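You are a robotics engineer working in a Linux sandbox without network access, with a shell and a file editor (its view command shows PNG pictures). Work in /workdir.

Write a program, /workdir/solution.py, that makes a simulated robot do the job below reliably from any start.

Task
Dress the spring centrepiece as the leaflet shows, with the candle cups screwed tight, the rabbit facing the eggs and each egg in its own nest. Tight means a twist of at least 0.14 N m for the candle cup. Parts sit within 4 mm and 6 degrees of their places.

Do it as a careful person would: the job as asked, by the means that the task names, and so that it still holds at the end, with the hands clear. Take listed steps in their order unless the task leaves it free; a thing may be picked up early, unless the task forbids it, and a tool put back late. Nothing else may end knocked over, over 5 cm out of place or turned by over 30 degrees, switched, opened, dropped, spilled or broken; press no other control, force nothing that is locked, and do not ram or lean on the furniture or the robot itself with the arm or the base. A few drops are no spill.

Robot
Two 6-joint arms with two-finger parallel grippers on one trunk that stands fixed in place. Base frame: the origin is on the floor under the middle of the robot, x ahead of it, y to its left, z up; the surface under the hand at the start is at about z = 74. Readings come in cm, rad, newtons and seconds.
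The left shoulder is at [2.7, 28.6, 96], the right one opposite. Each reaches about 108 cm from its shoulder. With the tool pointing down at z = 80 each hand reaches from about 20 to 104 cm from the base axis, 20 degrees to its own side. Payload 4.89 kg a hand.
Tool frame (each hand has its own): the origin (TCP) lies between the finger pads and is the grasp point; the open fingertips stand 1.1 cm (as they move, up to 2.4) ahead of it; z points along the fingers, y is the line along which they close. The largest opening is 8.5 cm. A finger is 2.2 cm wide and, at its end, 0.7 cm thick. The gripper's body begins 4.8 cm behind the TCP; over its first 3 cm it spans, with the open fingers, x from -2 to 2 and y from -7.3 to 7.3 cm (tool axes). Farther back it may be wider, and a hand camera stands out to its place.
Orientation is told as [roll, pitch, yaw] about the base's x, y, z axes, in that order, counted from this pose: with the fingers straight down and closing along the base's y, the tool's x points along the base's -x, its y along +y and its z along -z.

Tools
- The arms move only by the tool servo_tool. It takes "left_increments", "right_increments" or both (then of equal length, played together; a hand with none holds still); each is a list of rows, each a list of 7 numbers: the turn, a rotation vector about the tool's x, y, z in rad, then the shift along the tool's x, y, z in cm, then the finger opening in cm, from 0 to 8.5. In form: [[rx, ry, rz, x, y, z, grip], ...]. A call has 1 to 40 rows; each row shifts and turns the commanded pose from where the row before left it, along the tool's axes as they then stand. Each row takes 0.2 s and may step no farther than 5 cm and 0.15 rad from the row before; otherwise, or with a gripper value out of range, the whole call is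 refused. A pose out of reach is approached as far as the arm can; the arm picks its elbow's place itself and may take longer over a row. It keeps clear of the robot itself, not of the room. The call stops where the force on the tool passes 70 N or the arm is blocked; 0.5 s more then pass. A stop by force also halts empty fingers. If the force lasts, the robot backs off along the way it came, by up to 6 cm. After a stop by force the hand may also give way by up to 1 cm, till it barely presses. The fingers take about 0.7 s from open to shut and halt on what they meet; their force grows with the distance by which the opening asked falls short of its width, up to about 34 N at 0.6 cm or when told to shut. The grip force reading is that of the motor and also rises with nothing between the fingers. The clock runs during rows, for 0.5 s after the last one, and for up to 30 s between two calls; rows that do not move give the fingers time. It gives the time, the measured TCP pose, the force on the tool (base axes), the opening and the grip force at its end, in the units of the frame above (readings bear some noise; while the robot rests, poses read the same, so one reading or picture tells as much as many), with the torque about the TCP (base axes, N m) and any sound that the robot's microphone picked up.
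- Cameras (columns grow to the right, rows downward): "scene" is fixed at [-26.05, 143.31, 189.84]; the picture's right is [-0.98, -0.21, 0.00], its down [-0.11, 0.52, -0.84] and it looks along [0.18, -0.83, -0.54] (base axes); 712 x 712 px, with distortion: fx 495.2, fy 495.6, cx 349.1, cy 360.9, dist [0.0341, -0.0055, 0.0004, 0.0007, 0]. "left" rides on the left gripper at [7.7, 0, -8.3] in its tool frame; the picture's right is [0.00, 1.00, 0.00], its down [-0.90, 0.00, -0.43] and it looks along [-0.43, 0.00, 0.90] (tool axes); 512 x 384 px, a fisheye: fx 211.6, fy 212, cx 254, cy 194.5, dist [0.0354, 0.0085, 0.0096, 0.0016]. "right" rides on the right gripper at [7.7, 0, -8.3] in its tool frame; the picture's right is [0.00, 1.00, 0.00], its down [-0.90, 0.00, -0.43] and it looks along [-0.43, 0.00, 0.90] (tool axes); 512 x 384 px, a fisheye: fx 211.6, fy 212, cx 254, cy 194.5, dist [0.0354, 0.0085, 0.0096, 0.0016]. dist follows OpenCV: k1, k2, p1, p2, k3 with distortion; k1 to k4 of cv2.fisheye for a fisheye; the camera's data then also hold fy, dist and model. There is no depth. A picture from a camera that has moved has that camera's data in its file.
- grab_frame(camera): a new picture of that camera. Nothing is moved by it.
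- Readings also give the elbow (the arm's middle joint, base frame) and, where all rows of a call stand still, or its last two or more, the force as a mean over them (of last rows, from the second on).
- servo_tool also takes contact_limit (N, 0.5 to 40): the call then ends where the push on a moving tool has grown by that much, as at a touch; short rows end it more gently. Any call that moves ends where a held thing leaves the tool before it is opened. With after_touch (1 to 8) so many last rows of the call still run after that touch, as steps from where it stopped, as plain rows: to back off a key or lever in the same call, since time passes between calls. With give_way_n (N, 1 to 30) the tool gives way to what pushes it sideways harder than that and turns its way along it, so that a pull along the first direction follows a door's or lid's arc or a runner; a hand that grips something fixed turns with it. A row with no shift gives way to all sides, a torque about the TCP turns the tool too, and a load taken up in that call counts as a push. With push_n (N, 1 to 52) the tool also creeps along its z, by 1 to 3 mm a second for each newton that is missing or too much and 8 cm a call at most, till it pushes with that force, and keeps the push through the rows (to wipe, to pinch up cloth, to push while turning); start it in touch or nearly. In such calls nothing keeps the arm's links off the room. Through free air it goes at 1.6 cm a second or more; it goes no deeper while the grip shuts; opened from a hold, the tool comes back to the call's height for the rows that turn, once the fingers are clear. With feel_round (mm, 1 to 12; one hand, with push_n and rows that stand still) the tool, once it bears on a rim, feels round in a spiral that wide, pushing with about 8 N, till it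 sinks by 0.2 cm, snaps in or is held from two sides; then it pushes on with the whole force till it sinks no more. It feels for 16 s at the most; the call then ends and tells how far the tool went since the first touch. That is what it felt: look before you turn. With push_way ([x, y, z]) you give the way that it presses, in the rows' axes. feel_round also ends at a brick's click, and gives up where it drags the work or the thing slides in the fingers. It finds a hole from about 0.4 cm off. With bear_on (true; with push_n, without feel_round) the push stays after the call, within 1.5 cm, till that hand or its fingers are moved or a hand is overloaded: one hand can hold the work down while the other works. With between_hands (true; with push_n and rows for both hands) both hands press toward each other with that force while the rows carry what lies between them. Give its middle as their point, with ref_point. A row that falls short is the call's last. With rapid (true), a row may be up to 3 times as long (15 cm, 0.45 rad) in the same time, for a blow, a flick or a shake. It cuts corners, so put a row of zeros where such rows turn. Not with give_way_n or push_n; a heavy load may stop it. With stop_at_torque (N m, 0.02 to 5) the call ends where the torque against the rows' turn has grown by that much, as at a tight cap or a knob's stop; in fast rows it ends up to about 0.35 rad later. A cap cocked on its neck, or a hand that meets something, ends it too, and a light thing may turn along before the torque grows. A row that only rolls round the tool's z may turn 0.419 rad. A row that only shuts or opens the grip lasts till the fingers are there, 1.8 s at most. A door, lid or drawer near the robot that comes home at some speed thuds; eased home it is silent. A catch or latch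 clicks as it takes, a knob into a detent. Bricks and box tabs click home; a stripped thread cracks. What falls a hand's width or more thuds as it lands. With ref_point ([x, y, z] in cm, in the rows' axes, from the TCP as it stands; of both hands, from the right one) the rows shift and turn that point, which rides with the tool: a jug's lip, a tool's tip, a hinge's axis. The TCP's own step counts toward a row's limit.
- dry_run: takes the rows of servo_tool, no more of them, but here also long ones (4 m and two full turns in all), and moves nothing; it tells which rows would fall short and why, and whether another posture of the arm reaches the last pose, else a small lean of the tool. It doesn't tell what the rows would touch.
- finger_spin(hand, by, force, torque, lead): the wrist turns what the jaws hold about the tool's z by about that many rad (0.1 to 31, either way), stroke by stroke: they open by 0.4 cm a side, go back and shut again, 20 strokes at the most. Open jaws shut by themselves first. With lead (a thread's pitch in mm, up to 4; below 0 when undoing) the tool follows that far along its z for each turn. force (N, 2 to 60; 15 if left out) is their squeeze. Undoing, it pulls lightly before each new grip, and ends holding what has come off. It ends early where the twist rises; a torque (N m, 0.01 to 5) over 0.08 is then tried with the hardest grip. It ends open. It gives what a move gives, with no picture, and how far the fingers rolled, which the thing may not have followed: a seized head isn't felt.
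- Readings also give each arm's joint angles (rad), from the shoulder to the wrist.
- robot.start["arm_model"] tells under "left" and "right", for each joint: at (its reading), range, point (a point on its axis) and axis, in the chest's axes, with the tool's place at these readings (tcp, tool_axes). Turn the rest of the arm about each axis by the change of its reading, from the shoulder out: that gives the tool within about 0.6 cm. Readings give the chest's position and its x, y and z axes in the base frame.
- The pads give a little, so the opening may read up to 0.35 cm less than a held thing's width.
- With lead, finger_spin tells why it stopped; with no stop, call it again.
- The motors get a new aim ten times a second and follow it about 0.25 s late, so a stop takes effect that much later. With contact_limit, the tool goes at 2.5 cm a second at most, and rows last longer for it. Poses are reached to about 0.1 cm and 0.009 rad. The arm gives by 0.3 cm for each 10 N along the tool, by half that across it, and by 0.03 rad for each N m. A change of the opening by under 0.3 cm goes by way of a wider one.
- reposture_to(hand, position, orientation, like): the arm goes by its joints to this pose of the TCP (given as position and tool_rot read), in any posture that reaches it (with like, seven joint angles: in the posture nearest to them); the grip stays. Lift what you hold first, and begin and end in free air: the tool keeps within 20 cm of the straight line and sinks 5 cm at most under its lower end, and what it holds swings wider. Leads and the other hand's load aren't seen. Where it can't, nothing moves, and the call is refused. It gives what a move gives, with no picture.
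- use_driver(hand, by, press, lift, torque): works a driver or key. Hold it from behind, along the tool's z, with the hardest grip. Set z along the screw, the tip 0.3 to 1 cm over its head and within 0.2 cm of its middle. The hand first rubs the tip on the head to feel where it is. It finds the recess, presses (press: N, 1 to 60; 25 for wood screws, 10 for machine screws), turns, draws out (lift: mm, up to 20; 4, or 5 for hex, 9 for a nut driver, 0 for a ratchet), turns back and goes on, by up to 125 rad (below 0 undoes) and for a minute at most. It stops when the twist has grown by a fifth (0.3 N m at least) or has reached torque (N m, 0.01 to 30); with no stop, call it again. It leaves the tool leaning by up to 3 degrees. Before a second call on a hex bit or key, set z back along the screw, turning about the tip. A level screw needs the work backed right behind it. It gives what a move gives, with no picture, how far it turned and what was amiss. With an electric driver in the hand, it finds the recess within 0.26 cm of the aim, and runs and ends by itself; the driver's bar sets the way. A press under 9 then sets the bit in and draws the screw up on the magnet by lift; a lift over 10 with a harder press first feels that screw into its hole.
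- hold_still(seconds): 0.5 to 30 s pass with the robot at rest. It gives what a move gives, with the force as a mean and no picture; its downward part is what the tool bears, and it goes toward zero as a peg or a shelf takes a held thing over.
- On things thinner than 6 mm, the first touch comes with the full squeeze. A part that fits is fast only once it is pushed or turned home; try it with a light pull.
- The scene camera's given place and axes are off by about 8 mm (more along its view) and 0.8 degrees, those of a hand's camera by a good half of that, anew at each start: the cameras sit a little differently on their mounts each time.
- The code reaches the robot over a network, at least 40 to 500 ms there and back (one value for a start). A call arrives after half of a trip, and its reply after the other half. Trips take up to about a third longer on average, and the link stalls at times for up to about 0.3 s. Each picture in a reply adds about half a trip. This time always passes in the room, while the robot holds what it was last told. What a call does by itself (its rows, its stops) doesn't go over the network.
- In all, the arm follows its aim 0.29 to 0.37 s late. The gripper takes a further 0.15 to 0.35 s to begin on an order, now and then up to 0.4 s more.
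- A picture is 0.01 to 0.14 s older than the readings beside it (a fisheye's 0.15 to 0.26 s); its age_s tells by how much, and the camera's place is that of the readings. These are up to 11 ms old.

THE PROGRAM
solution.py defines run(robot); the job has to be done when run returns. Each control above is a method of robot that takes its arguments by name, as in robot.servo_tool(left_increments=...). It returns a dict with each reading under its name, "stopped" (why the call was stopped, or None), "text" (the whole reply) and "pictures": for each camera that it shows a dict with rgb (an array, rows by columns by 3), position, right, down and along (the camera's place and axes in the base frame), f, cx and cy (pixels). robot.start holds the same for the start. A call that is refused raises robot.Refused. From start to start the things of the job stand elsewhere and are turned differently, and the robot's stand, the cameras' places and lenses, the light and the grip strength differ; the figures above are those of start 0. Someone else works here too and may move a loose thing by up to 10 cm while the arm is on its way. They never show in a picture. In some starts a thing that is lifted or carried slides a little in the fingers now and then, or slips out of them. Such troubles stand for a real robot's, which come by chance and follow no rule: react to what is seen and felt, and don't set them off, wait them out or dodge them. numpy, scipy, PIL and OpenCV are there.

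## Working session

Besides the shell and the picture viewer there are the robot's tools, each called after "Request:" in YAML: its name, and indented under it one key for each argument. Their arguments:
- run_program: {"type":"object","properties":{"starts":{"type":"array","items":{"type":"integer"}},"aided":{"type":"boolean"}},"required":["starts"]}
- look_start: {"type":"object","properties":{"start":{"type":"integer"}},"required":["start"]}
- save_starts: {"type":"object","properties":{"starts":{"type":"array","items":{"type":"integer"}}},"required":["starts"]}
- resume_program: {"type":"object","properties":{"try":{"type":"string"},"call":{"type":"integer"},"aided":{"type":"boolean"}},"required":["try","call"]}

Start 0 reads:
t: 0.0
left_position: [61.29, 14.61, 105.3]
left_tool_rot: [0.0, 0.0, 0.0]
left_wrist_force: [-0.5, -0.1, 0.7]
left_moment: [0.01, 0.06, -0.05]
left_width: 8.52
left_grasp_force: 0.1
left_joint angles: [0.241, 0.279, 0.0, 1.48, 1.759, 1.571, 0.241]
left_elbow: [17.22, 38.4, 136.95]
right_position: [64.53, -38.99, 101.0]
right_tool_rot: [-0.002, 0.0, 0.0]
right_wrist_force: [-0.7, 0.4, -0.3]
right_moment: [0.0, -0.02, 0.05]
right_width: 8.52
right_grasp_force: 0.0
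right_joint angles: [-0.178, 0.232, 0.0, 1.653, 1.887, 1.573, -0.178]
right_elbow: [15.72, -43.07, 137.38]
chest position: [0.02, -0.02, 96.01]
chest axes: [[1.0, -0.0004, 0.0], [0.0004, 1.0, 0.0], [0.0, 0.0, 1.0]]
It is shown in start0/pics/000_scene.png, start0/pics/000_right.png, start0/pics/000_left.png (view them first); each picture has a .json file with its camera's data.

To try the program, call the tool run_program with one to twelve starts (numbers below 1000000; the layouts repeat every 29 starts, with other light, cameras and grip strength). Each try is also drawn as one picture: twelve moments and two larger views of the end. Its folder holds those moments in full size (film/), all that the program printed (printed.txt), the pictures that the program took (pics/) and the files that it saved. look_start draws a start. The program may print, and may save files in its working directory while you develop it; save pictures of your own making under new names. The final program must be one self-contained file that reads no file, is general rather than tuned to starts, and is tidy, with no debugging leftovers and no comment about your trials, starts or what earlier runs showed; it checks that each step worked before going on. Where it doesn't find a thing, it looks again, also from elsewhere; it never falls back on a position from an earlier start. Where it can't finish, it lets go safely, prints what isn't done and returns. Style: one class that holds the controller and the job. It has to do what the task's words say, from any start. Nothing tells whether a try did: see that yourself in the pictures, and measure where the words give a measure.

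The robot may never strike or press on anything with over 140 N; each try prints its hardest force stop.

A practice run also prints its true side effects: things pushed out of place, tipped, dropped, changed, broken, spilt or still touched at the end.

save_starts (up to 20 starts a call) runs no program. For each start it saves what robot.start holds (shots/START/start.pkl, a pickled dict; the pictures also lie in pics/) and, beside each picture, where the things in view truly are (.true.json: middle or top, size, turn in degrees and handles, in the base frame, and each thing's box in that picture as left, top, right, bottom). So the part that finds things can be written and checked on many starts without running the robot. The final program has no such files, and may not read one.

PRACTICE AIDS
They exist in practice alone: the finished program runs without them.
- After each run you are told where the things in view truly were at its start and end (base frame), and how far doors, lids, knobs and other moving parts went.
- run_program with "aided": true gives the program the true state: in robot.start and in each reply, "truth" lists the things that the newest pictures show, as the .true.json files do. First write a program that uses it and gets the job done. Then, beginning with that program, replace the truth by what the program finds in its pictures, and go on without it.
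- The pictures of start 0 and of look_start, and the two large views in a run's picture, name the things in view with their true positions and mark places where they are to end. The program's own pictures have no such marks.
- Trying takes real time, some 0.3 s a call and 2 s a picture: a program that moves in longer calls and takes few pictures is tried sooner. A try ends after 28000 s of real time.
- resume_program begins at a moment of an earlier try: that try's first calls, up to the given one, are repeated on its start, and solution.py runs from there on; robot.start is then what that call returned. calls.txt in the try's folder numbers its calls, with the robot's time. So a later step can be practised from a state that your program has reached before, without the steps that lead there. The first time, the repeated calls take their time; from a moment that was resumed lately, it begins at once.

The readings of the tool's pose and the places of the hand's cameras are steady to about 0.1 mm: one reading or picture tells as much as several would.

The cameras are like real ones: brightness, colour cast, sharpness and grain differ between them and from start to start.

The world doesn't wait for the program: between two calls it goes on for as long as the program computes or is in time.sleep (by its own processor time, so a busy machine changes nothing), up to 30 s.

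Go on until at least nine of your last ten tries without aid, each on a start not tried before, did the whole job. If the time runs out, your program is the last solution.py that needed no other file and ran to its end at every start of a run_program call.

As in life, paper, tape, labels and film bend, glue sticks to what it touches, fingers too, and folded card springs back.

```bash
cd /workdir; ls -laR . | head -60; nproc; free -g; python3 -c "import cv2, numpy, scipy; print(cv2.__version__, numpy.__version__, scipy.__version__)"
```

```text
.:
total 16
drwxr-xr-x  4 agent agent 4096 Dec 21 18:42 .
drwxr-xr-x 22 root  root  4096 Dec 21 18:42 ..
drwxr-xr-x  2 agent agent 4096 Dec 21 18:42 pics
drwxr-xr-x  3 agent agent 4096 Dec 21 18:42 start0

./pics:
total 8
drwxr-xr-x 2 agent agent 4096 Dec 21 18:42 .
drwxr-xr-x 4 agent agent 4096 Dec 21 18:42 ..

./start0:
total 12
drwxr-xr-x 3 agent agent 4096 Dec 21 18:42 .
drwxr-xr-x 4 agent agent 4096 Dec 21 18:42 ..
drwxr-xr-x 2 agent agent 4096 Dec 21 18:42 pics

./start0/pics:
total 1256
drwxr-xr-x 2 agent agent   4096 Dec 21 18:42 .
drwxr-xr-x 3 agent agent   4096 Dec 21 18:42 ..
-rw-r--r-- 1 agent agent    270 Jan  1  1970 000_left.json
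-rw-r--r-- 1 agent agent 275846 Jan  1  1970 000_left.png
-rw-r--r-- 1 agent agent    270 Jan  1  1970 000_right.json
-rw-r--r-- 1 agent agent 274160 Jan  1  1970 000_right.png
-rw-r--r-- 1 agent agent    275 Jan  1  1970 000_scene.json
-rw-r--r-- 1 agent agent 712219 Jan  1  1970 000_scene.png
2
               total        used        free      shared  buff/cache   available
Mem:               3           0           3           0           0           3
Swap:              0           0           0
4.12.0 2.3.5 1.16.1
```

View /workdir/start0/pics/000_scene.png

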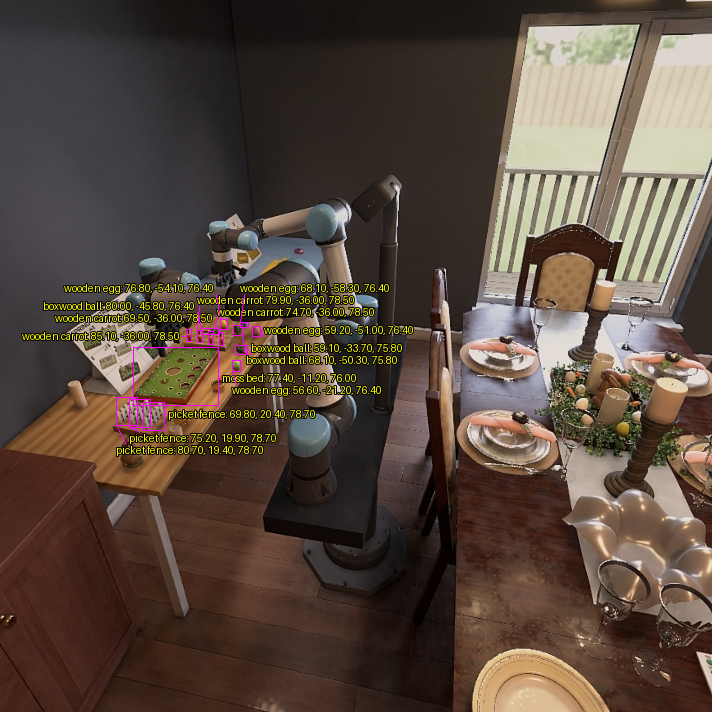

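View /workdir/start0/pics/000_right.png

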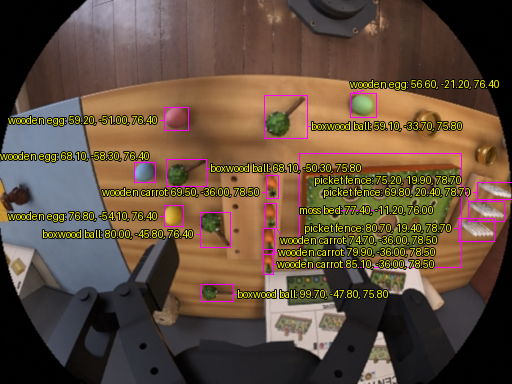

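View /workdir/start0/pics/000_left.png

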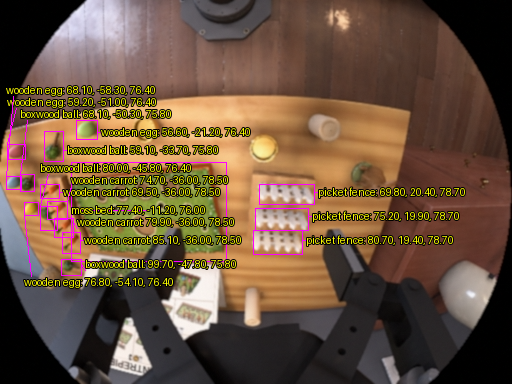

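Request:
save_starts:
  starts: [0,1,2,3,4,5,6,7,8,9,10,11,12,13,14]

```text
shots/0: start.pkl, pics/000_scene.true.json, pics/000_right.true.json, pics/000_left.true.json
shots/1: start.pkl, pics/000_scene.true.json, pics/000_right.true.json, pics/000_left.true.json
shots/2: start.pkl, pics/000_scene.true.json, pics/000_right.true.json, pics/000_left.true.json
shots/3: start.pkl, pics/000_scene.true.json, pics/000_right.true.json, pics/000_left.true.json
shots/4: start.pkl, pics/000_scene.true.json, pics/000_right.true.json, pics/000_left.true.json
shots/5: start.pkl, pics/000_scene.true.json, pics/000_right.true.json, pics/000_left.true.json
shots/6: start.pkl, pics/000_scene.true.json, pics/000_right.true.json, pics/000_left.true.json
shots/7: start.pkl, pics/000_scene.true.json, pics/000_right.true.json, pics/000_left.true.json
shots/8: start.pkl, pics/000_scene.true.json, pics/000_right.true.json, pics/000_left.true.json
shots/9: start.pkl, pics/000_scene.true.json, pics/000_right.true.json, pics/000_left.true.json
shots/10: start.pkl, pics/000_scene.true.json, pics/000_right.true.json, pics/000_left.true.json
shots/11: start.pkl, pics/000_scene.true.json, pics/000_right.true.json, pics/000_left.true.json
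shots/12: start.pkl, pics/000_scene.true.json, pics/000_right.true.json, pics/000_left.true.json
shots/13: start.pkl, pics/000_scene.true.json, pics/000_right.true.json, pics/000_left.true.json
shots/14: start.pkl, pics/000_scene.true.json, pics/000_right.true.json, pics/000_left.true.json
```

```bash
cd /workdir; cat start0/pics/*.json; ls -R shots | head -40
```

```text
{"position": [53.61, 14.54, 113.56], "right": [0.0016, 1.0, -0.0001], "down": [0.9027, -0.0014, 0.4304], "along": [0.4304, -0.0008, -0.9027], "f": 211.6, "cx": 254.0, "cy": 194.5, "fy": 212.0, "dist": [0.0354, 0.0085, 0.0096, 0.0016], "model": "fisheye", "age_s": 0.208}{"position": [56.89, -38.9, 109.36], "right": [0.0014, 1.0, -0.0013], "down": [0.9025, -0.0007, 0.4307], "along": [0.4307, -0.0017, -0.9025], "f": 211.6, "cx": 254.0, "cy": 194.5, "fy": 212.0, "dist": [0.0354, 0.0085, 0.0096, 0.0016], "model": "fisheye", "age_s": 0.215}{"position": [-26.05, 143.31, 189.84], "right": [-0.978, -0.2086, 0.0], "down": [-0.1118, 0.5245, -0.8441], "along": [0.176, -0.8255, -0.5363], "f": 495.2, "cx": 349.1, "cy": 360.9, "fy": 495.6, "dist": [0.0341, -0.0055, 0.0004, 0.0007, 0], "model": "radial", "age_s": 0.131}shots:
0
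1
10
11
12
13
14
2
3
4
5
6
7
8
9

shots/0:
pics
start.pkl

shots/0/pics:
000_left.json
000_left.png
000_left.true.json
000_right.json
000_right.png
000_right.true.json
000_scene.json
000_scene.png
000_scene.true.json

shots/1:
pics
start.pkl

shots/1/pics:
000_left.json
000_left.png
000_left.true.json
```

Request:
save_starts:
  starts: [15,16,17,18,19,20,21,22,23,24,25,26,27,28]

```text
shots/15: start.pkl, pics/000_scene.true.json, pics/000_right.true.json, pics/000_left.true.json
shots/16: start.pkl, pics/000_scene.true.json, pics/000_right.true.json, pics/000_left.true.json
shots/17: start.pkl, pics/000_scene.true.json, pics/000_right.true.json, pics/000_left.true.json
shots/18: start.pkl, pics/000_scene.true.json, pics/000_right.true.json, pics/000_left.true.json
shots/19: start.pkl, pics/000_scene.true.json, pics/000_right.true.json, pics/000_left.true.json
shots/20: start.pkl, pics/000_scene.true.json, pics/000_right.true.json, pics/000_left.true.json
shots/21: start.pkl, pics/000_scene.true.json, pics/000_right.true.json, pics/000_left.true.json
shots/22: start.pkl, pics/000_scene.true.json, pics/000_right.true.json, pics/000_left.true.json
shots/23: start.pkl, pics/000_scene.true.json, pics/000_right.true.json, pics/000_left.true.json
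shots/24: start.pkl, pics/000_scene.true.json, pics/000_right.true.json, pics/000_left.true.json
shots/25: start.pkl, pics/000_scene.true.json, pics/000_right.true.json, pics/000_left.true.json
shots/26: start.pkl, pics/000_scene.true.json, pics/000_right.true.json, pics/000_left.true.json
shots/27: start.pkl, pics/000_scene.true.json, pics/000_right.true.json, pics/000_left.true.json
shots/28: start.pkl, pics/000_scene.true.json, pics/000_right.true.json, pics/000_left.true.json
```

```bash
cd /workdir; cat shots/0/pics/000_right.true.json; echo; cat shots/0/pics/000_left.true.json; echo; python3 -c "
import pickle
s=pickle.load(open('shots/0/start.pkl','rb'))
for k,v in s.items():
    if k=='pictures':
        for c,p in v.items(): print(c,{a:(b if a!='rgb' else b.shape) for a,b in p.items()})
    else: print(k,':',v)
"
```

```text
{"time_s": 0.0, "things": [{"name": "moss bed", "centre": [77.4, -11.2, 76.0], "size": [36.6, 20.6, 4.1], "yaw": -85.0, "tilt": 0, "foot_top_z": [74.0, 78.1], "box": [299, 153, 461, 267]}, {"name": "picket fence", "centre": [69.8, 20.4, 78.7], "size": [10.0, 0.8, 7.4], "yaw": -95.0, "tilt": 0, "foot_top_z": [75.0, 82.4], "box": [477, 182, 513, 199]}, {"name": "picket fence", "centre": [75.2, 19.9, 78.7], "size": [10.0, 0.8, 7.4], "yaw": -95.0, "tilt": 0, "foot_top_z": [75.0, 82.4], "box": [468, 201, 504, 221]}, {"name": "picket fence", "centre": [80.7, 19.4, 78.7], "size": [10.0, 0.8, 7.4], "yaw": -95.0, "tilt": 0, "foot_top_z": [75.0, 82.4], "box": [458, 218, 494, 241]}, {"name": "wooden carrot", "centre": [69.5, -36.0, 78.5], "size": [1.8, 1.8, 7.5], "yaw": -90.0, "tilt": 0, "foot_top_z": [74.8, 82.3], "box": [266, 175, 278, 198]}, {"name": "boxwood ball", "centre": [99.7, -47.8, 75.8], "size": [3.6, 3.6, 7.6], "yaw": 0.0, "tilt": 90, "foot_top_z":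 [74.0, 77.6], "box": [201, 284, 233, 301]}, {"name": "wooden carrot", "centre": [74.7, -36.0, 78.5], "size": [1.8, 1.8, 7.5], "yaw": -90.0, "tilt": 0, "foot_top_z": [74.8, 82.3], "box": [265, 203, 276, 228]}, {"name": "boxwood ball", "centre": [80.0, -45.8, 76.4], "size": [3.6, 3.6, 7.6], "yaw": -48.0, "tilt": 105, "foot_top_z": [73.3, 79.4], "box": [200, 212, 230, 247]}, {"name": "wooden carrot", "centre": [79.9, -36.0, 78.5], "size": [1.8, 1.8, 7.5], "yaw": -90.0, "tilt": 0, "foot_top_z": [74.8, 82.3], "box": [263, 228, 274, 254]}, {"name": "boxwood ball", "centre": [59.1, -33.7, 75.8], "size": [3.6, 3.6, 7.6], "yaw": 48.0, "tilt": 90, "foot_top_z": [74.0, 77.6], "box": [264, 95, 307, 138]}, {"name": "wooden carrot", "centre": [85.1, -36.0, 78.5], "size": [1.8, 1.8, 7.5], "yaw": -90.0, "tilt": 0, "foot_top_z": [74.8, 82.3], "box": [263, 249, 273, 274]}, {"name": "boxwood ball", "centre": [68.1, -50.3, 75.8], "size": [3.6, 3.6, 7.6], "yaw": 26.0, "tilt": 90, "foot_top_z": [74.0, 77.6], "box": [166, 159, 206, 186]}, {"name": "wooden egg", "centre": [59.2, -51.0, 76.4], "size": [3.4, 3.4, 4.7], "yaw": -104.0, "tilt": 0, "foot_top_z": [74.0, 78.7], "box": [164, 107, 188, 130]}, {"name": "wooden egg", "centre": [68.1, -58.3, 76.4], "size": [3.4, 3.4, 4.7], "yaw": -99.0, "tilt": 0, "foot_top_z": [74.0, 78.7], "box": [134, 162, 155, 182]}, {"name": "wooden egg", "centre": [76.8, -54.1, 76.4], "size": [3.4, 3.4, 4.7], "yaw": -154.0, "tilt": 0, "foot_top_z": [74.0, 78.7], "box": [164, 205, 183, 226]}, {"name": "wooden egg", "centre": [56.6, -21.2, 76.4], "size": [3.4, 3.4, 4.7], "yaw": 164.0, "tilt": 0, "foot_top_z": [74.0, 78.7], "box": [350, 93, 376, 117]}]}
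{"time_s": 0.0, "things": [{"name": "moss bed", "centre": [77.4, -11.2, 76.0], "size": [36.6, 20.6, 4.1], "yaw": -85.0, "tilt": 0, "foot_top_z": [74.0, 78.1], "box": [71, 162, 226, 261]}, {"name": "picket fence", "centre": [69.8, 20.4, 78.7], "size": [10.0, 0.8, 7.4], "yaw": -95.0, "tilt": 0, "foot_top_z": [75.0, 82.4], "box": [259, 184, 314, 204]}, {"name": "picket fence", "centre": [75.2, 19.9, 78.7], "size": [10.0, 0.8, 7.4], "yaw": -95.0, "tilt": 0, "foot_top_z": [75.0, 82.4], "box": [255, 208, 308, 230]}, {"name": "picket fence", "centre": [80.7, 19.4, 78.7], "size": [10.0, 0.8, 7.4], "yaw": -95.0, "tilt": 0, "foot_top_z": [75.0, 82.4], "box": [253, 230, 302, 254]}, {"name": "wooden carrot", "centre": [69.5, -36.0, 78.5], "size": [1.8, 1.8, 7.5], "yaw": -90.0, "tilt": 0, "foot_top_z": [74.8, 82.3], "box": [40, 184, 59, 198]}, {"name": "boxwood ball", "centre": [99.7, -47.8, 75.8], "size": [3.6, 3.6, 7.6], "yaw": 0.0, "tilt": 90, "foot_top_z": [74.0, 77.6], "box": [61, 259, 81, 275]}, {"name": "wooden carrot", "centre": [74.7, -36.0, 78.5], "size": [1.8, 1.8, 7.5], "yaw": -90.0, "tilt": 0, "foot_top_z": [74.8, 82.3], "box": [47, 201, 67, 219]}, {"name": "boxwood ball", "centre": [80.0, -45.8, 76.4], "size": [3.6, 3.6, 7.6], "yaw": -48.0, "tilt": 105, "foot_top_z": [73.3, 79.4], "box": [40, 206, 57, 230]}, {"name": "wooden carrot", "centre": [79.9, -36.0, 78.5], "size": [1.8, 1.8, 7.5], "yaw": -90.0, "tilt": 0, "foot_top_z": [74.8, 82.3], "box": [54, 218, 73, 237]}, {"name": "boxwood ball", "centre": [59.1, -33.7, 75.8], "size": [3.6, 3.6, 7.6], "yaw": 48.0, "tilt": 90, "foot_top_z": [74.0, 77.6], "box": [44, 131, 63, 161]}, {"name": "wooden carrot", "centre": [85.1, -36.0, 78.5], "size": [1.8, 1.8, 7.5], "yaw": -90.0, "tilt": 0, "foot_top_z": [74.8, 82.3], "box": [62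, 232, 80, 253]}, {"name": "boxwood ball", "centre": [68.1, -50.3, 75.8], "size": [3.6, 3.6, 7.6], "yaw": 26.0, "tilt": 90, "foot_top_z": [74.0, 77.6], "box": [20, 174, 34, 191]}, {"name": "wooden egg", "centre": [59.2, -51.0, 76.4], "size": [3.4, 3.4, 4.7], "yaw": -104.0, "tilt": 0, "foot_top_z": [74.0, 78.7], "box": [7, 144, 25, 159]}, {"name": "wooden egg", "centre": [68.1, -58.3, 76.4], "size": [3.4, 3.4, 4.7], "yaw": -99.0, "tilt": 0, "foot_top_z": [74.0, 78.7], "box": [6, 176, 21, 189]}, {"name": "wooden egg", "centre": [76.8, -54.1, 76.4], "size": [3.4, 3.4, 4.7], "yaw": -154.0, "tilt": 0, "foot_top_z": [74.0, 78.7], "box": [24, 202, 38, 215]}, {"name": "wooden egg", "centre": [56.6, -21.2, 76.4], "size": [3.4, 3.4, 4.7], "yaw": 164.0, "tilt": 0, "foot_top_z": [74.0, 78.7], "box": [76, 120, 97, 139]}]}
stopped : None
text : t: 0.0
left_position: [61.29, 14.61, 105.3]
left_tool_rot: [0.0, 0.0, 0.0]
left_wrist_force: [-0.5, -0.1, 0.7]
left_moment: [0.01, 0.06, -0.05]
left_width: 8.52
left_grasp_force: 0.1
left_joint angles: [0.241, 0.279, 0.0, 1.48, 1.759, 1.571, 0.241]
left_elbow: [17.22, 38.4, 136.95]
right_position: [64.53, -38.99, 101.0]
right_tool_rot: [-0.002, 0.0, 0.0]
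right_wrist_force: [-0.7, 0.4, -0.3]
right_moment: [0.0, -0.02, 0.05]
right_width: 8.52
right_grasp_force: 0.0
right_joint angles: [-0.178, 0.232, 0.0, 1.653, 1.887, 1.573, -0.178]
right_elbow: [15.72, -43.07, 137.38]
chest position: [0.02, -0.02, 96.01]
chest axes: [[1.0, -0.0004, 0.0], [0.0004, 1.0, 0.0], [0.0, 0.0, 1.0]]
t : 0.0
left_position : [61.29, 14.61, 105.3]
left_tool_rot : [0.0, 0.0, 0.0]
left_wrist_force : [-0.5, -0.1, 0.7]
left_moment : [0.01, 0.06, -0.05]
left_width : 8.52
left_grasp_force : 0.1
left_joint angles : [0.241, 0.279, 0.0, 1.48, 1.759, 1.571, 0.241]
left_elbow : [17.22, 38.4, 136.95]
right_position : [64.53, -38.99, 101.0]
right_tool_rot : [-0.002, 0.0, 0.0]
right_wrist_force : [-0.7, 0.4, -0.3]
right_moment : [0.0, -0.02, 0.05]
right_width : 8.52
right_grasp_force : 0.0
right_joint angles : [-0.178, 0.232, 0.0, 1.653, 1.887, 1.573, -0.178]
right_elbow : [15.72, -43.07, 137.38]
chest position : [0.02, -0.02, 96.01]
chest axes : [[1.0, -0.0004, 0.0], [0.0004, 1.0, 0.0], [0.0, 0.0, 1.0]]
scene {'position': array([-26.05, 143.31, 189.84]), 'right': array([-0.978 , -0.2086,  0.    ]), 'down': array([-0.1118,  0.5245, -0.8441]), 'along': array([ 0.176 , -0.8255, -0.5363]), 'f': 495.2, 'cx': 349.1, 'cy': 360.9, 'fy': 495.6, 'dist': array([ 0.0341, -0.0055,  0.0004,  0.0007,  0.    ]), 'model': 'radial', 'age_s': 0.131, 'rgb': (712, 712, 3)}
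right {'position': array([ 56.89, -38.9 , 109.36]), 'right': array([ 0.0014,  1.    , -0.0013]), 'down': array([ 9.025e-01, -7.000e-04,  4.307e-01]), 'along': array([ 0.4307, -0.0017, -0.9025]), 'f': 211.6, 'cx': 254.0, 'cy': 194.5, 'fy': 212.0, 'dist': array([0.0354, 0.0085, 0.0096, 0.0016]), 'model': 'fisheye', 'age_s': 0.215, 'rgb': (384, 512, 3)}
left {'position': array([ 53.61,  14.54, 113.56]), 'right': array([ 1.6e-03,  1.0e+00, -1.0e-04]), 'down': array([ 0.9027, -0.0014,  0.4304]), 'along': array([ 4.304e-01, -8.000e-04, -9.027e-01]), 'f': 211.6, 'cx': 254.0, 'cy': 194.5, 'fy': 212.0, 'dist': array([0.0354, 0.0085, 0.0096, 0.0016]), 'model': 'fisheye', 'age_s': 0.208, 'rgb': (384, 512, 3)}
arm_model : {'left': {'at': [0.24051, 0.27908, 0.0, 1.48056, 1.75964, 1.57045, 0.24016], 'range': [[-2.96706, 2.96706], [-1.65806, 1.95477], [0.0, 0.0], [0.03491, 2.86234], [-1.15192, 4.76475], [-2.96706, 2.96706], [-3.05433, 3.05433]], 'point': [[6.0, 42.0, 0.0], [2.71, 28.6, 0.0], [2.71, 28.6, 0.0], [17.2, 38.53, 40.86], [54.6, 29.36, 33.5], [51.57, 17.03, 33.5], [61.28, 14.64, 23.5]], 'axis': [[0.0, 0.0, -1.0], [0.2382, 0.9712, 0.0], [0.0, 0.0, 0.0], [0.2382, 0.9712, 0.0], [-0.2382, -0.9712, 0.0], [0.9712, -0.2382, -0.0001], [0.0002, 0.0003, 1.0]], 'slides': [False, False, False, False, False, False, False], 'tcp': [61.28, 14.64, 9.29], 'tool_axes': [[-1.0, 0.0004, 0.0002], [0.0004, 1.0, -0.0003], [-0.0002, -0.0003, -1.0]]}, 'right': {'at': [-0.1782, 0.2323, 0.0, 1.6537, 1.88653, 1.57237, -0.17802], 'range': [[-2.96706, 2.96706], [-1.65806, 1.95477], [0.0, 0.0], [0.03491, 2.86234], [-1.15192, 4.76475], [-2.96706, 2.96706], [-3.05433, 3.05433]], 'point': [[6.0, -42.0, 0.0], [8.45, -28.42, 0.0], [8.45, -28.42, 0.0], [15.76, -43.05, 41.36], [52.43, -49.65, 29.2], [54.69, -37.15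, 29.2], [64.53, -38.94, 19.21]], 'axis': [[0.0, 0.0, 1.0], [0.1772, 0.9842, 0.0], [0.0, 0.0, 0.0], [0.1772, 0.9842, 0.0], [-0.1772, -0.9842, 0.0], [-0.9842, 0.1772, -0.0006], [0.0003, -0.0017, -1.0]], 'slides': [False, False, False, False, False, False, False], 'tcp': [64.53, -38.96, 5.01], 'tool_axes': [[-1.0, 0.0001, -0.0003], [0.0001, 1.0, -0.0017], [0.0003, -0.0017, -1.0]]}}
```

```bash
cd /workdir; mkdir -p dev; python3 -c "
import cv2
for c in ['left','right']:
    im=cv2.imread(f'shots/0/pics/000_{c}.png'); cv2.imwrite(f'dev/{c}.png',cv2.resize(im,None,fx=2.5,fy=2.5,interpolation=cv2.INTER_CUBIC))
im=cv2.imread('shots/0/pics/000_scene.png')[240:520,20:320]; cv2.imwrite('dev/scene.png',cv2.resize(im,None,fx=4,fy=4,interpolation=cv2.INTER_CUBIC))
"
```

```text
(no output)
```

View /workdir/dev/right.png

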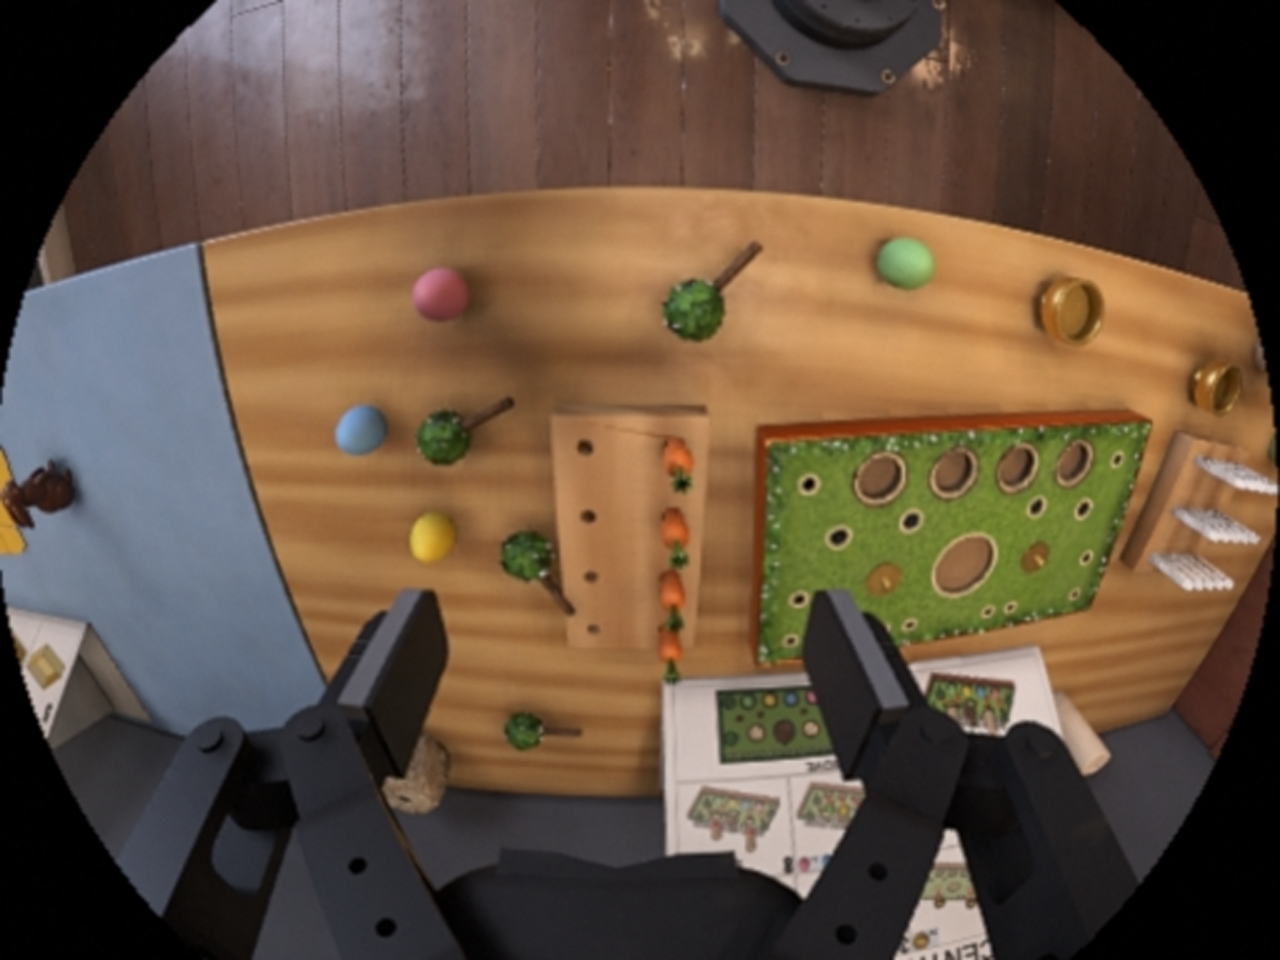

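View /workdir/dev/left.png

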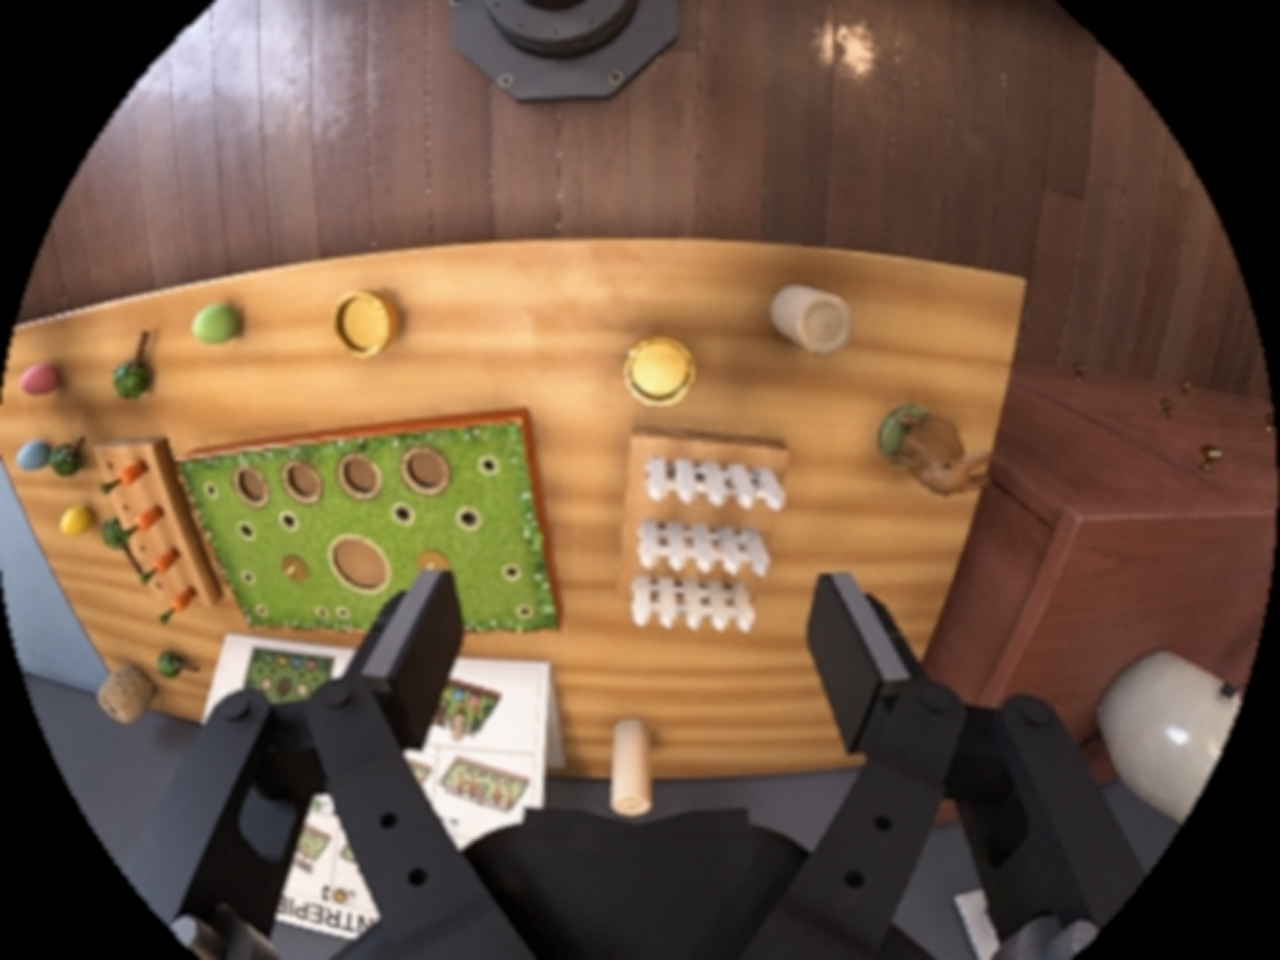

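View /workdir/dev/scene.png

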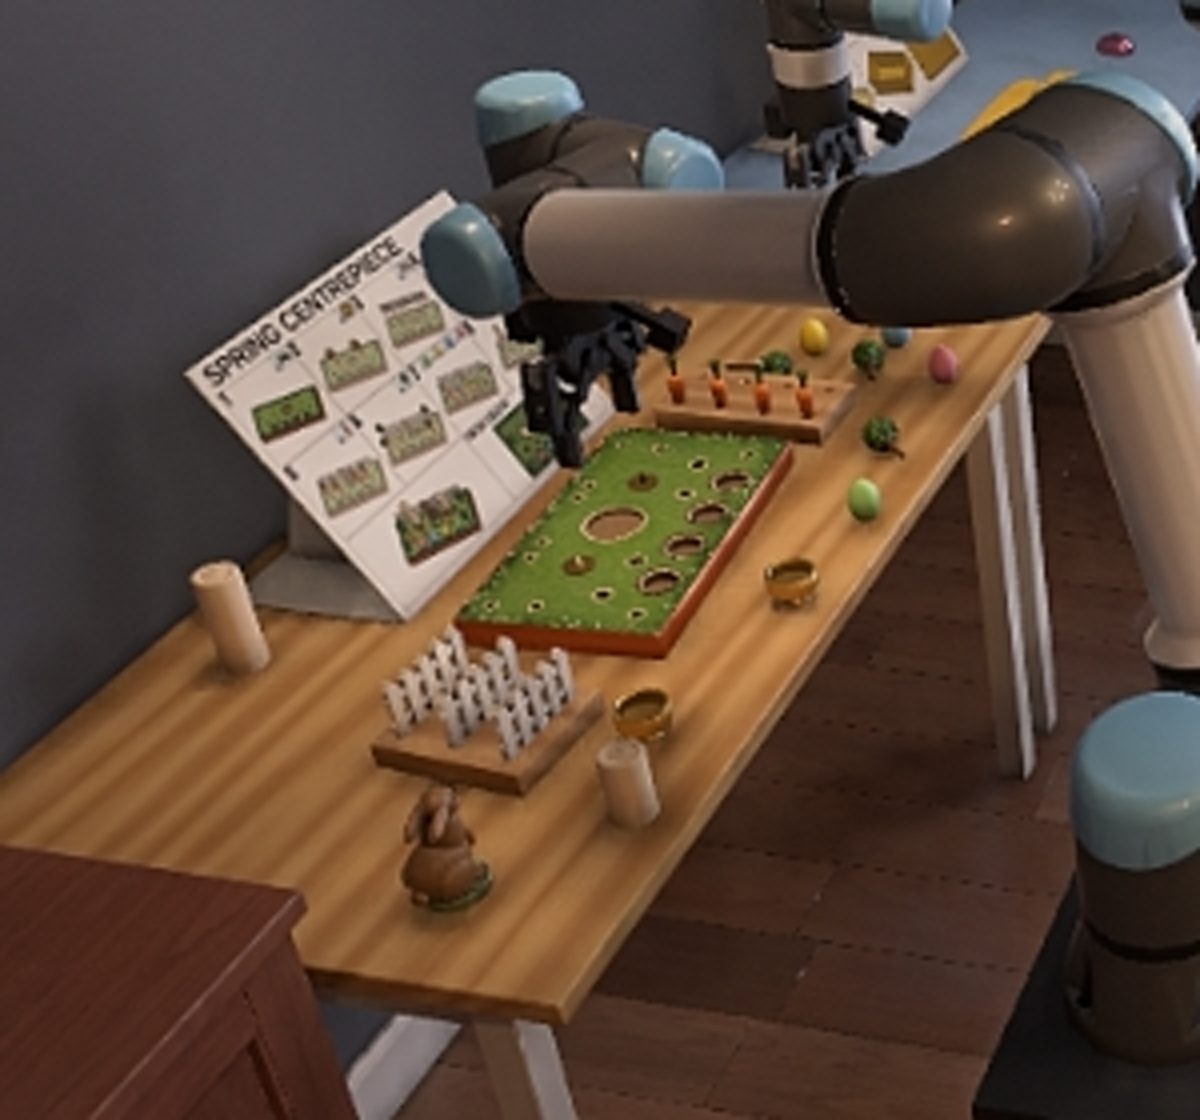

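```bash
cd /workdir; python3 -c "
import cv2, numpy as np
for g in range(0,29,6):
    rows=[]
    for s in range(g,min(g+6,29)):
        a=cv2.imread(f'shots/{s}/pics/000_right.png');b=cv2.imread(f'shots/{s}/pics/000_left.png')
        r=np.hstack([a,b]); cv2.putText(r,str(s),(5,25),0,0.9,(0,255,255),2); rows.append(r)
    while len(rows)<6: rows.append(rows[0]*0)
    cv2.imwrite(f'dev/m{g}.png',np.hstack([np.vstack(rows[:3]),np.vstack(rows[3:])]))
"
python3 - <<'E'
import json,pickle
for s in range(29):
    th={}
    for c in ['scene','left','right']:
        for t in json.load(open(f'/workdir/shots/{s}/pics/000_{c}.true.json'))['things']:
            th[(t['name'],tuple(t['centre']))]=t
    st=pickle.load(open(f'/workdir/shots/{s}/start.pkl','rb'))
    print(s, st['left_position'],st['right_position'],st['chest position'])
    names={}
    for (n,c),t in th.items(): names.setdefault(n,[]).append((c,t['yaw'],t['tilt']))
    for n,v in names.items():
        if n=='moss bed' or s<3: print('   ',n,v)
    print('    ',{n:len(v) for n,v in names.items()})
E
```

```text
0 [61.29, 14.61, 105.3] [64.53, -38.99, 101.0] [0.02, -0.02, 96.01]
    moss bed [((77.4, -11.2, 76.0), -85.0, 0)]
    picket fence [((69.8, 20.4, 78.7), -95.0, 0), ((75.2, 19.9, 78.7), -95.0, 0), ((80.7, 19.4, 78.7), -95.0, 0)]
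    wooden carrot [((69.5, -36.0, 78.5), -90.0, 0), ((74.7, -36.0, 78.5), -90.0, 0), ((79.9, -36.0, 78.5), -90.0, 0), ((85.1, -36.0, 78.5), -90.0, 0)]
    boxwood ball [((99.7, -47.8, 75.8), 0.0, 90), ((80.0, -45.8, 76.4), -48.0, 105), ((59.1, -33.7, 75.8), 48.0, 90), ((68.1, -50.3, 75.8), 26.0, 90)]
    wooden egg [((59.2, -51.0, 76.4), -104.0, 0), ((68.1, -58.3, 76.4), -99.0, 0), ((76.8, -54.1, 76.4), -154.0, 0), ((56.6, -21.2, 76.4), 164.0, 0)]
     {'moss bed': 1, 'picket fence': 3, 'wooden carrot': 4, 'boxwood ball': 4, 'wooden egg': 4}
1 [68.41, 30.14, 100.69] [66.44, -37.59, 100.72] [0.0, -0.02, 96.02]
    moss bed [((60.7, 3.9, 76.0), -92.0, 0)]
    picket fence [((61.9, 34.1, 78.7), -83.0, 0), ((67.4, 34.8, 78.7), -83.0, 0), ((72.8, 35.4, 78.7), -83.0, 0)]
    wooden carrot [((54.1, -19.8, 78.5), -100.0, 0), ((59.2, -20.7, 78.5), -100.0, 0), ((64.4, -21.6, 78.5), -100.0, 0), ((69.5, -22.5, 78.5), -100.0, 0)]
    boxwood ball [((65.7, -40.6, 75.8), 141.0, 90), ((42.7, -18.9, 75.8), -15.0, 90), ((80.0, -28.0, 75.8), 113.0, 90), ((74.9, -20.3, 75.8), -172.0, 90)]
    wooden egg [((44.6, -27.0, 76.4), 99.0, 0), ((44.2, -1.7, 76.4), 167.0, 0), ((50.7, -41.9, 76.4), -119.0, 0), ((45.5, -8.2, 76.4), -89.0, 0)]
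     {'moss bed': 1, 'picket fence': 3, 'wooden carrot': 4, 'boxwood ball': 4, 'wooden egg': 4}
2 [51.57, 21.99, 101.42] [61.22, -36.79, 106.38] [-0.01, -0.01, 96.0]
    moss bed [((60.8, -7.0, 76.0), -90.0, 0)]
    picket fence [((55.6, 20.7, 78.7), -95.0, 0), ((61.1, 20.3, 78.7), -95.0, 0), ((66.6, 19.8, 78.7), -95.0, 0)]
    wooden carrot [((56.2, -32.5, 78.5), -90.0, 0), ((61.4, -32.5, 78.5), -90.0, 0), ((66.6, -32.5, 78.5), -90.0, 0), ((71.8, -32.5, 78.5), -90.0, 0)]
    boxwood ball [((56.2, -38.5, 78.6), -90.0, 0), ((74.1, -47.6, 75.8), 133.0, 90), ((45.8, -43.9, 75.8), -126.0, 90), ((75.0, -22.4, 75.8), 161.0, 90)]
    wooden egg [((43.6, -10.4, 76.4), -10.0, 0), ((54.2, -46.2, 76.4), 140.0, 0), ((45.7, -30.0, 76.4), -172.0, 0), ((45.1, 0.5, 76.4), 86.0, 0)]
     {'moss bed': 1, 'picket fence': 3, 'wooden carrot': 4, 'boxwood ball': 4, 'wooden egg': 4}
3 [56.02, 2.06, 104.01] [41.43, -44.1, 102.54] [-0.0, -0.01, 95.99]
    moss bed [((73.7, -17.1, 76.0), -97.0, 0)]
     {'moss bed': 1, 'picket fence': 3, 'wooden carrot': 4, 'boxwood ball': 4, 'wooden egg': 4}
4 [58.08, 14.03, 107.51] [49.74, -38.0, 99.56] [-0.01, 0.03, 95.99]
    moss bed [((64.2, -16.4, 76.0), -88.0, 0)]
     {'moss bed': 1, 'picket fence': 3, 'wooden carrot': 4, 'boxwood ball': 4, 'wooden egg': 4}
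5 [55.79, 5.24, 103.34] [58.4, -47.84, 101.81] [0.01, -0.0, 96.0]
    moss bed [((76.5, -13.5, 76.0), -91.0, 0)]
     {'moss bed': 1, 'picket fence': 3, 'wooden carrot': 4, 'boxwood ball': 4, 'wooden egg': 4}
6 [54.88, 11.43, 101.5] [64.71, -45.71, 108.11] [-0.02, 0.0, 95.99]
    moss bed [((77.7, -12.7, 76.0), -95.0, 0)]
     {'moss bed': 1, 'picket fence': 3, 'wooden carrot': 4, 'boxwood ball': 4, 'wooden egg': 4}
7 [54.83, 11.68, 102.48] [53.6, -39.23, 105.47] [0.0, 0.01, 95.99]
    moss bed [((69.8, -7.6, 76.0), -90.0, 0)]
     {'moss bed': 1, 'picket fence': 3, 'wooden carrot': 4, 'boxwood ball': 4, 'wooden egg': 4}
8 [54.31, 13.94, 108.03] [65.27, -27.39, 104.22] [-0.01, -0.01, 95.99]
    moss bed [((64.0, -1.4, 76.0), -87.0, 0)]
     {'moss bed': 1, 'picket fence': 3, 'wooden carrot': 4, 'boxwood ball': 4, 'wooden egg': 4}
9 [61.65, 13.62, 102.54] [58.76, -33.37, 107.84] [-0.01, 0.02, 96.0]
    moss bed [((60.8, -6.6, 76.0), -90.0, 0)]
     {'moss bed': 1, 'picket fence': 3, 'wooden carrot': 4, 'boxwood ball': 4, 'wooden egg': 4}
10 [53.44, 16.88, 106.81] [53.35, -30.76, 104.07] [0.01, -0.02, 95.99]
    moss bed [((73.9, -1.6, 76.0), -87.0, 0)]
     {'moss bed': 1, 'picket fence': 3, 'wooden carrot': 4, 'boxwood ball': 4, 'wooden egg': 4}
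11 [64.77, 40.12, 102.66] [61.42, -21.59, 103.84] [0.0, 0.01, 95.99]
    moss bed [((71.6, 2.3, 76.0), -88.0, 0)]
     {'moss bed': 1, 'picket fence': 3, 'wooden carrot': 4, 'boxwood ball': 4, 'wooden egg': 4}
12 [66.47, 26.82, 98.39] [52.34, -19.99, 105.19] [0.02, 0.01, 96.01]
    moss bed [((68.8, -1.0, 76.0), -93.0, 0)]
     {'moss bed': 1, 'picket fence': 3, 'wooden carrot': 4, 'boxwood ball': 4, 'wooden egg': 4}
13 [55.01, 10.78, 105.23] [50.99, -33.52, 99.01] [-0.01, -0.0, 96.01]
    moss bed [((72.3, -8.0, 76.0), -94.0, 0)]
     {'moss bed': 1, 'picket fence': 3, 'wooden carrot': 4, 'boxwood ball': 4, 'wooden egg': 4}
14 [55.94, 3.39, 101.87] [63.67, -46.93, 106.27] [-0.0, 0.01, 95.99]
    moss bed [((68.2, -17.2, 76.0), -94.0, 0)]
     {'moss bed': 1, 'picket fence': 3, 'wooden carrot': 4, 'boxwood ball': 4, 'wooden egg': 4}
15 [64.09, 8.6, 101.8] [47.74, -35.47, 105.65] [0.02, -0.0, 96.01]
    moss bed [((69.2, -8.4, 76.0), -88.0, 0)]
     {'moss bed': 1, 'picket fence': 3, 'wooden carrot': 4, 'boxwood ball': 4, 'wooden egg': 4}
16 [61.33, 14.26, 98.69] [64.91, -37.4, 103.21] [0.02, -0.01, 95.98]
    moss bed [((61.9, 3.1, 76.0), -91.0, 0)]
     {'moss bed': 1, 'picket fence': 3, 'wooden carrot': 4, 'boxwood ball': 4, 'wooden egg': 4}
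17 [64.24, 3.54, 100.53] [53.61, -51.86, 106.26] [0.0, -0.01, 95.98]
    moss bed [((65.3, -17.5, 76.0), -88.0, 0)]
     {'moss bed': 1, 'picket fence': 3, 'wooden carrot': 4, 'boxwood ball': 4, 'wooden egg': 4}
18 [53.02, 18.23, 107.83] [55.9, -22.83, 105.95] [0.02, 0.0, 96.01]
    moss bed [((60.8, -2.0, 76.0), -90.0, 0)]
     {'moss bed': 1, 'picket fence': 3, 'wooden carrot': 4, 'boxwood ball': 4, 'wooden egg': 4}
19 [54.06, 14.89, 102.51] [62.91, -39.95, 102.07] [0.01, -0.0, 96.0]
    moss bed [((77.1, -11.1, 76.0), -90.0, 0)]
     {'moss bed': 1, 'picket fence': 3, 'wooden carrot': 4, 'boxwood ball': 4, 'wooden egg': 4}
20 [57.53, 16.71, 101.12] [53.35, -27.83, 101.79] [0.02, -0.02, 95.98]
    moss bed [((67.2, -7.7, 76.0), -90.0, 0)]
     {'moss bed': 1, 'picket fence': 3, 'wooden carrot': 4, 'boxwood ball': 4, 'wooden egg': 4}
21 [57.88, 22.6, 106.15] [54.92, -27.3, 106.13] [0.0, -0.01, 95.98]
    moss bed [((74.7, -5.7, 76.0), -91.0, 0)]
     {'moss bed': 1, 'picket fence': 3, 'wooden carrot': 4, 'boxwood ball': 4, 'wooden egg': 4}
22 [58.13, 21.92, 99.13] [60.79, -30.18, 105.91] [-0.0, 0.0, 96.0]
    moss bed [((67.4, -7.4, 76.0), -92.0, 0)]
     {'moss bed': 1, 'picket fence': 3, 'wooden carrot': 4, 'boxwood ball': 4, 'wooden egg': 4}
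23 [61.37, 5.91, 100.17] [50.69, -43.1, 102.23] [-0.01, 0.0, 95.99]
    moss bed [((75.2, -13.6, 76.0), -88.0, 0)]
     {'moss bed': 1, 'picket fence': 3, 'wooden carrot': 4, 'boxwood ball': 4, 'wooden egg': 4}
24 [56.06, -0.02, 108.97] [46.12, -46.35, 100.93] [-0.01, -0.01, 95.98]
    moss bed [((68.6, -16.0, 76.0), -94.0, 0)]
     {'moss bed': 1, 'picket fence': 3, 'wooden carrot': 4, 'boxwood ball': 4, 'wooden egg': 4}
25 [51.7, 21.67, 101.63] [52.21, -28.6, 103.55] [-0.01, 0.01, 96.01]
    moss bed [((68.9, -7.3, 76.0), -94.0, 0)]
     {'moss bed': 1, 'picket fence': 3, 'wooden carrot': 4, 'boxwood ball': 4, 'wooden egg': 4}
26 [59.71, 9.64, 101.87] [56.58, -46.1, 99.67] [0.01, 0.02, 95.99]
    moss bed [((59.2, -12.1, 76.0), -92.0, 0)]
     {'moss bed': 1, 'picket fence': 3, 'wooden carrot': 4, 'boxwood ball': 4, 'wooden egg': 4}
27 [59.68, 30.53, 107.16] [59.21, -20.28, 104.23] [0.0, -0.01, 96.03]
    moss bed [((71.4, -1.3, 76.0), -87.0, 0)]
     {'moss bed': 1, 'picket fence': 3, 'wooden carrot': 4, 'boxwood ball': 4, 'wooden egg': 4}
28 [54.82, 11.72, 106.9] [58.35, -41.86, 108.96] [0.01, -0.01, 95.99]
    moss bed [((72.2, -10.6, 76.0), -93.0, 0)]
     {'moss bed': 1, 'picket fence': 3, 'wooden carrot': 4, 'boxwood ball': 4, 'wooden egg': 4}
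```

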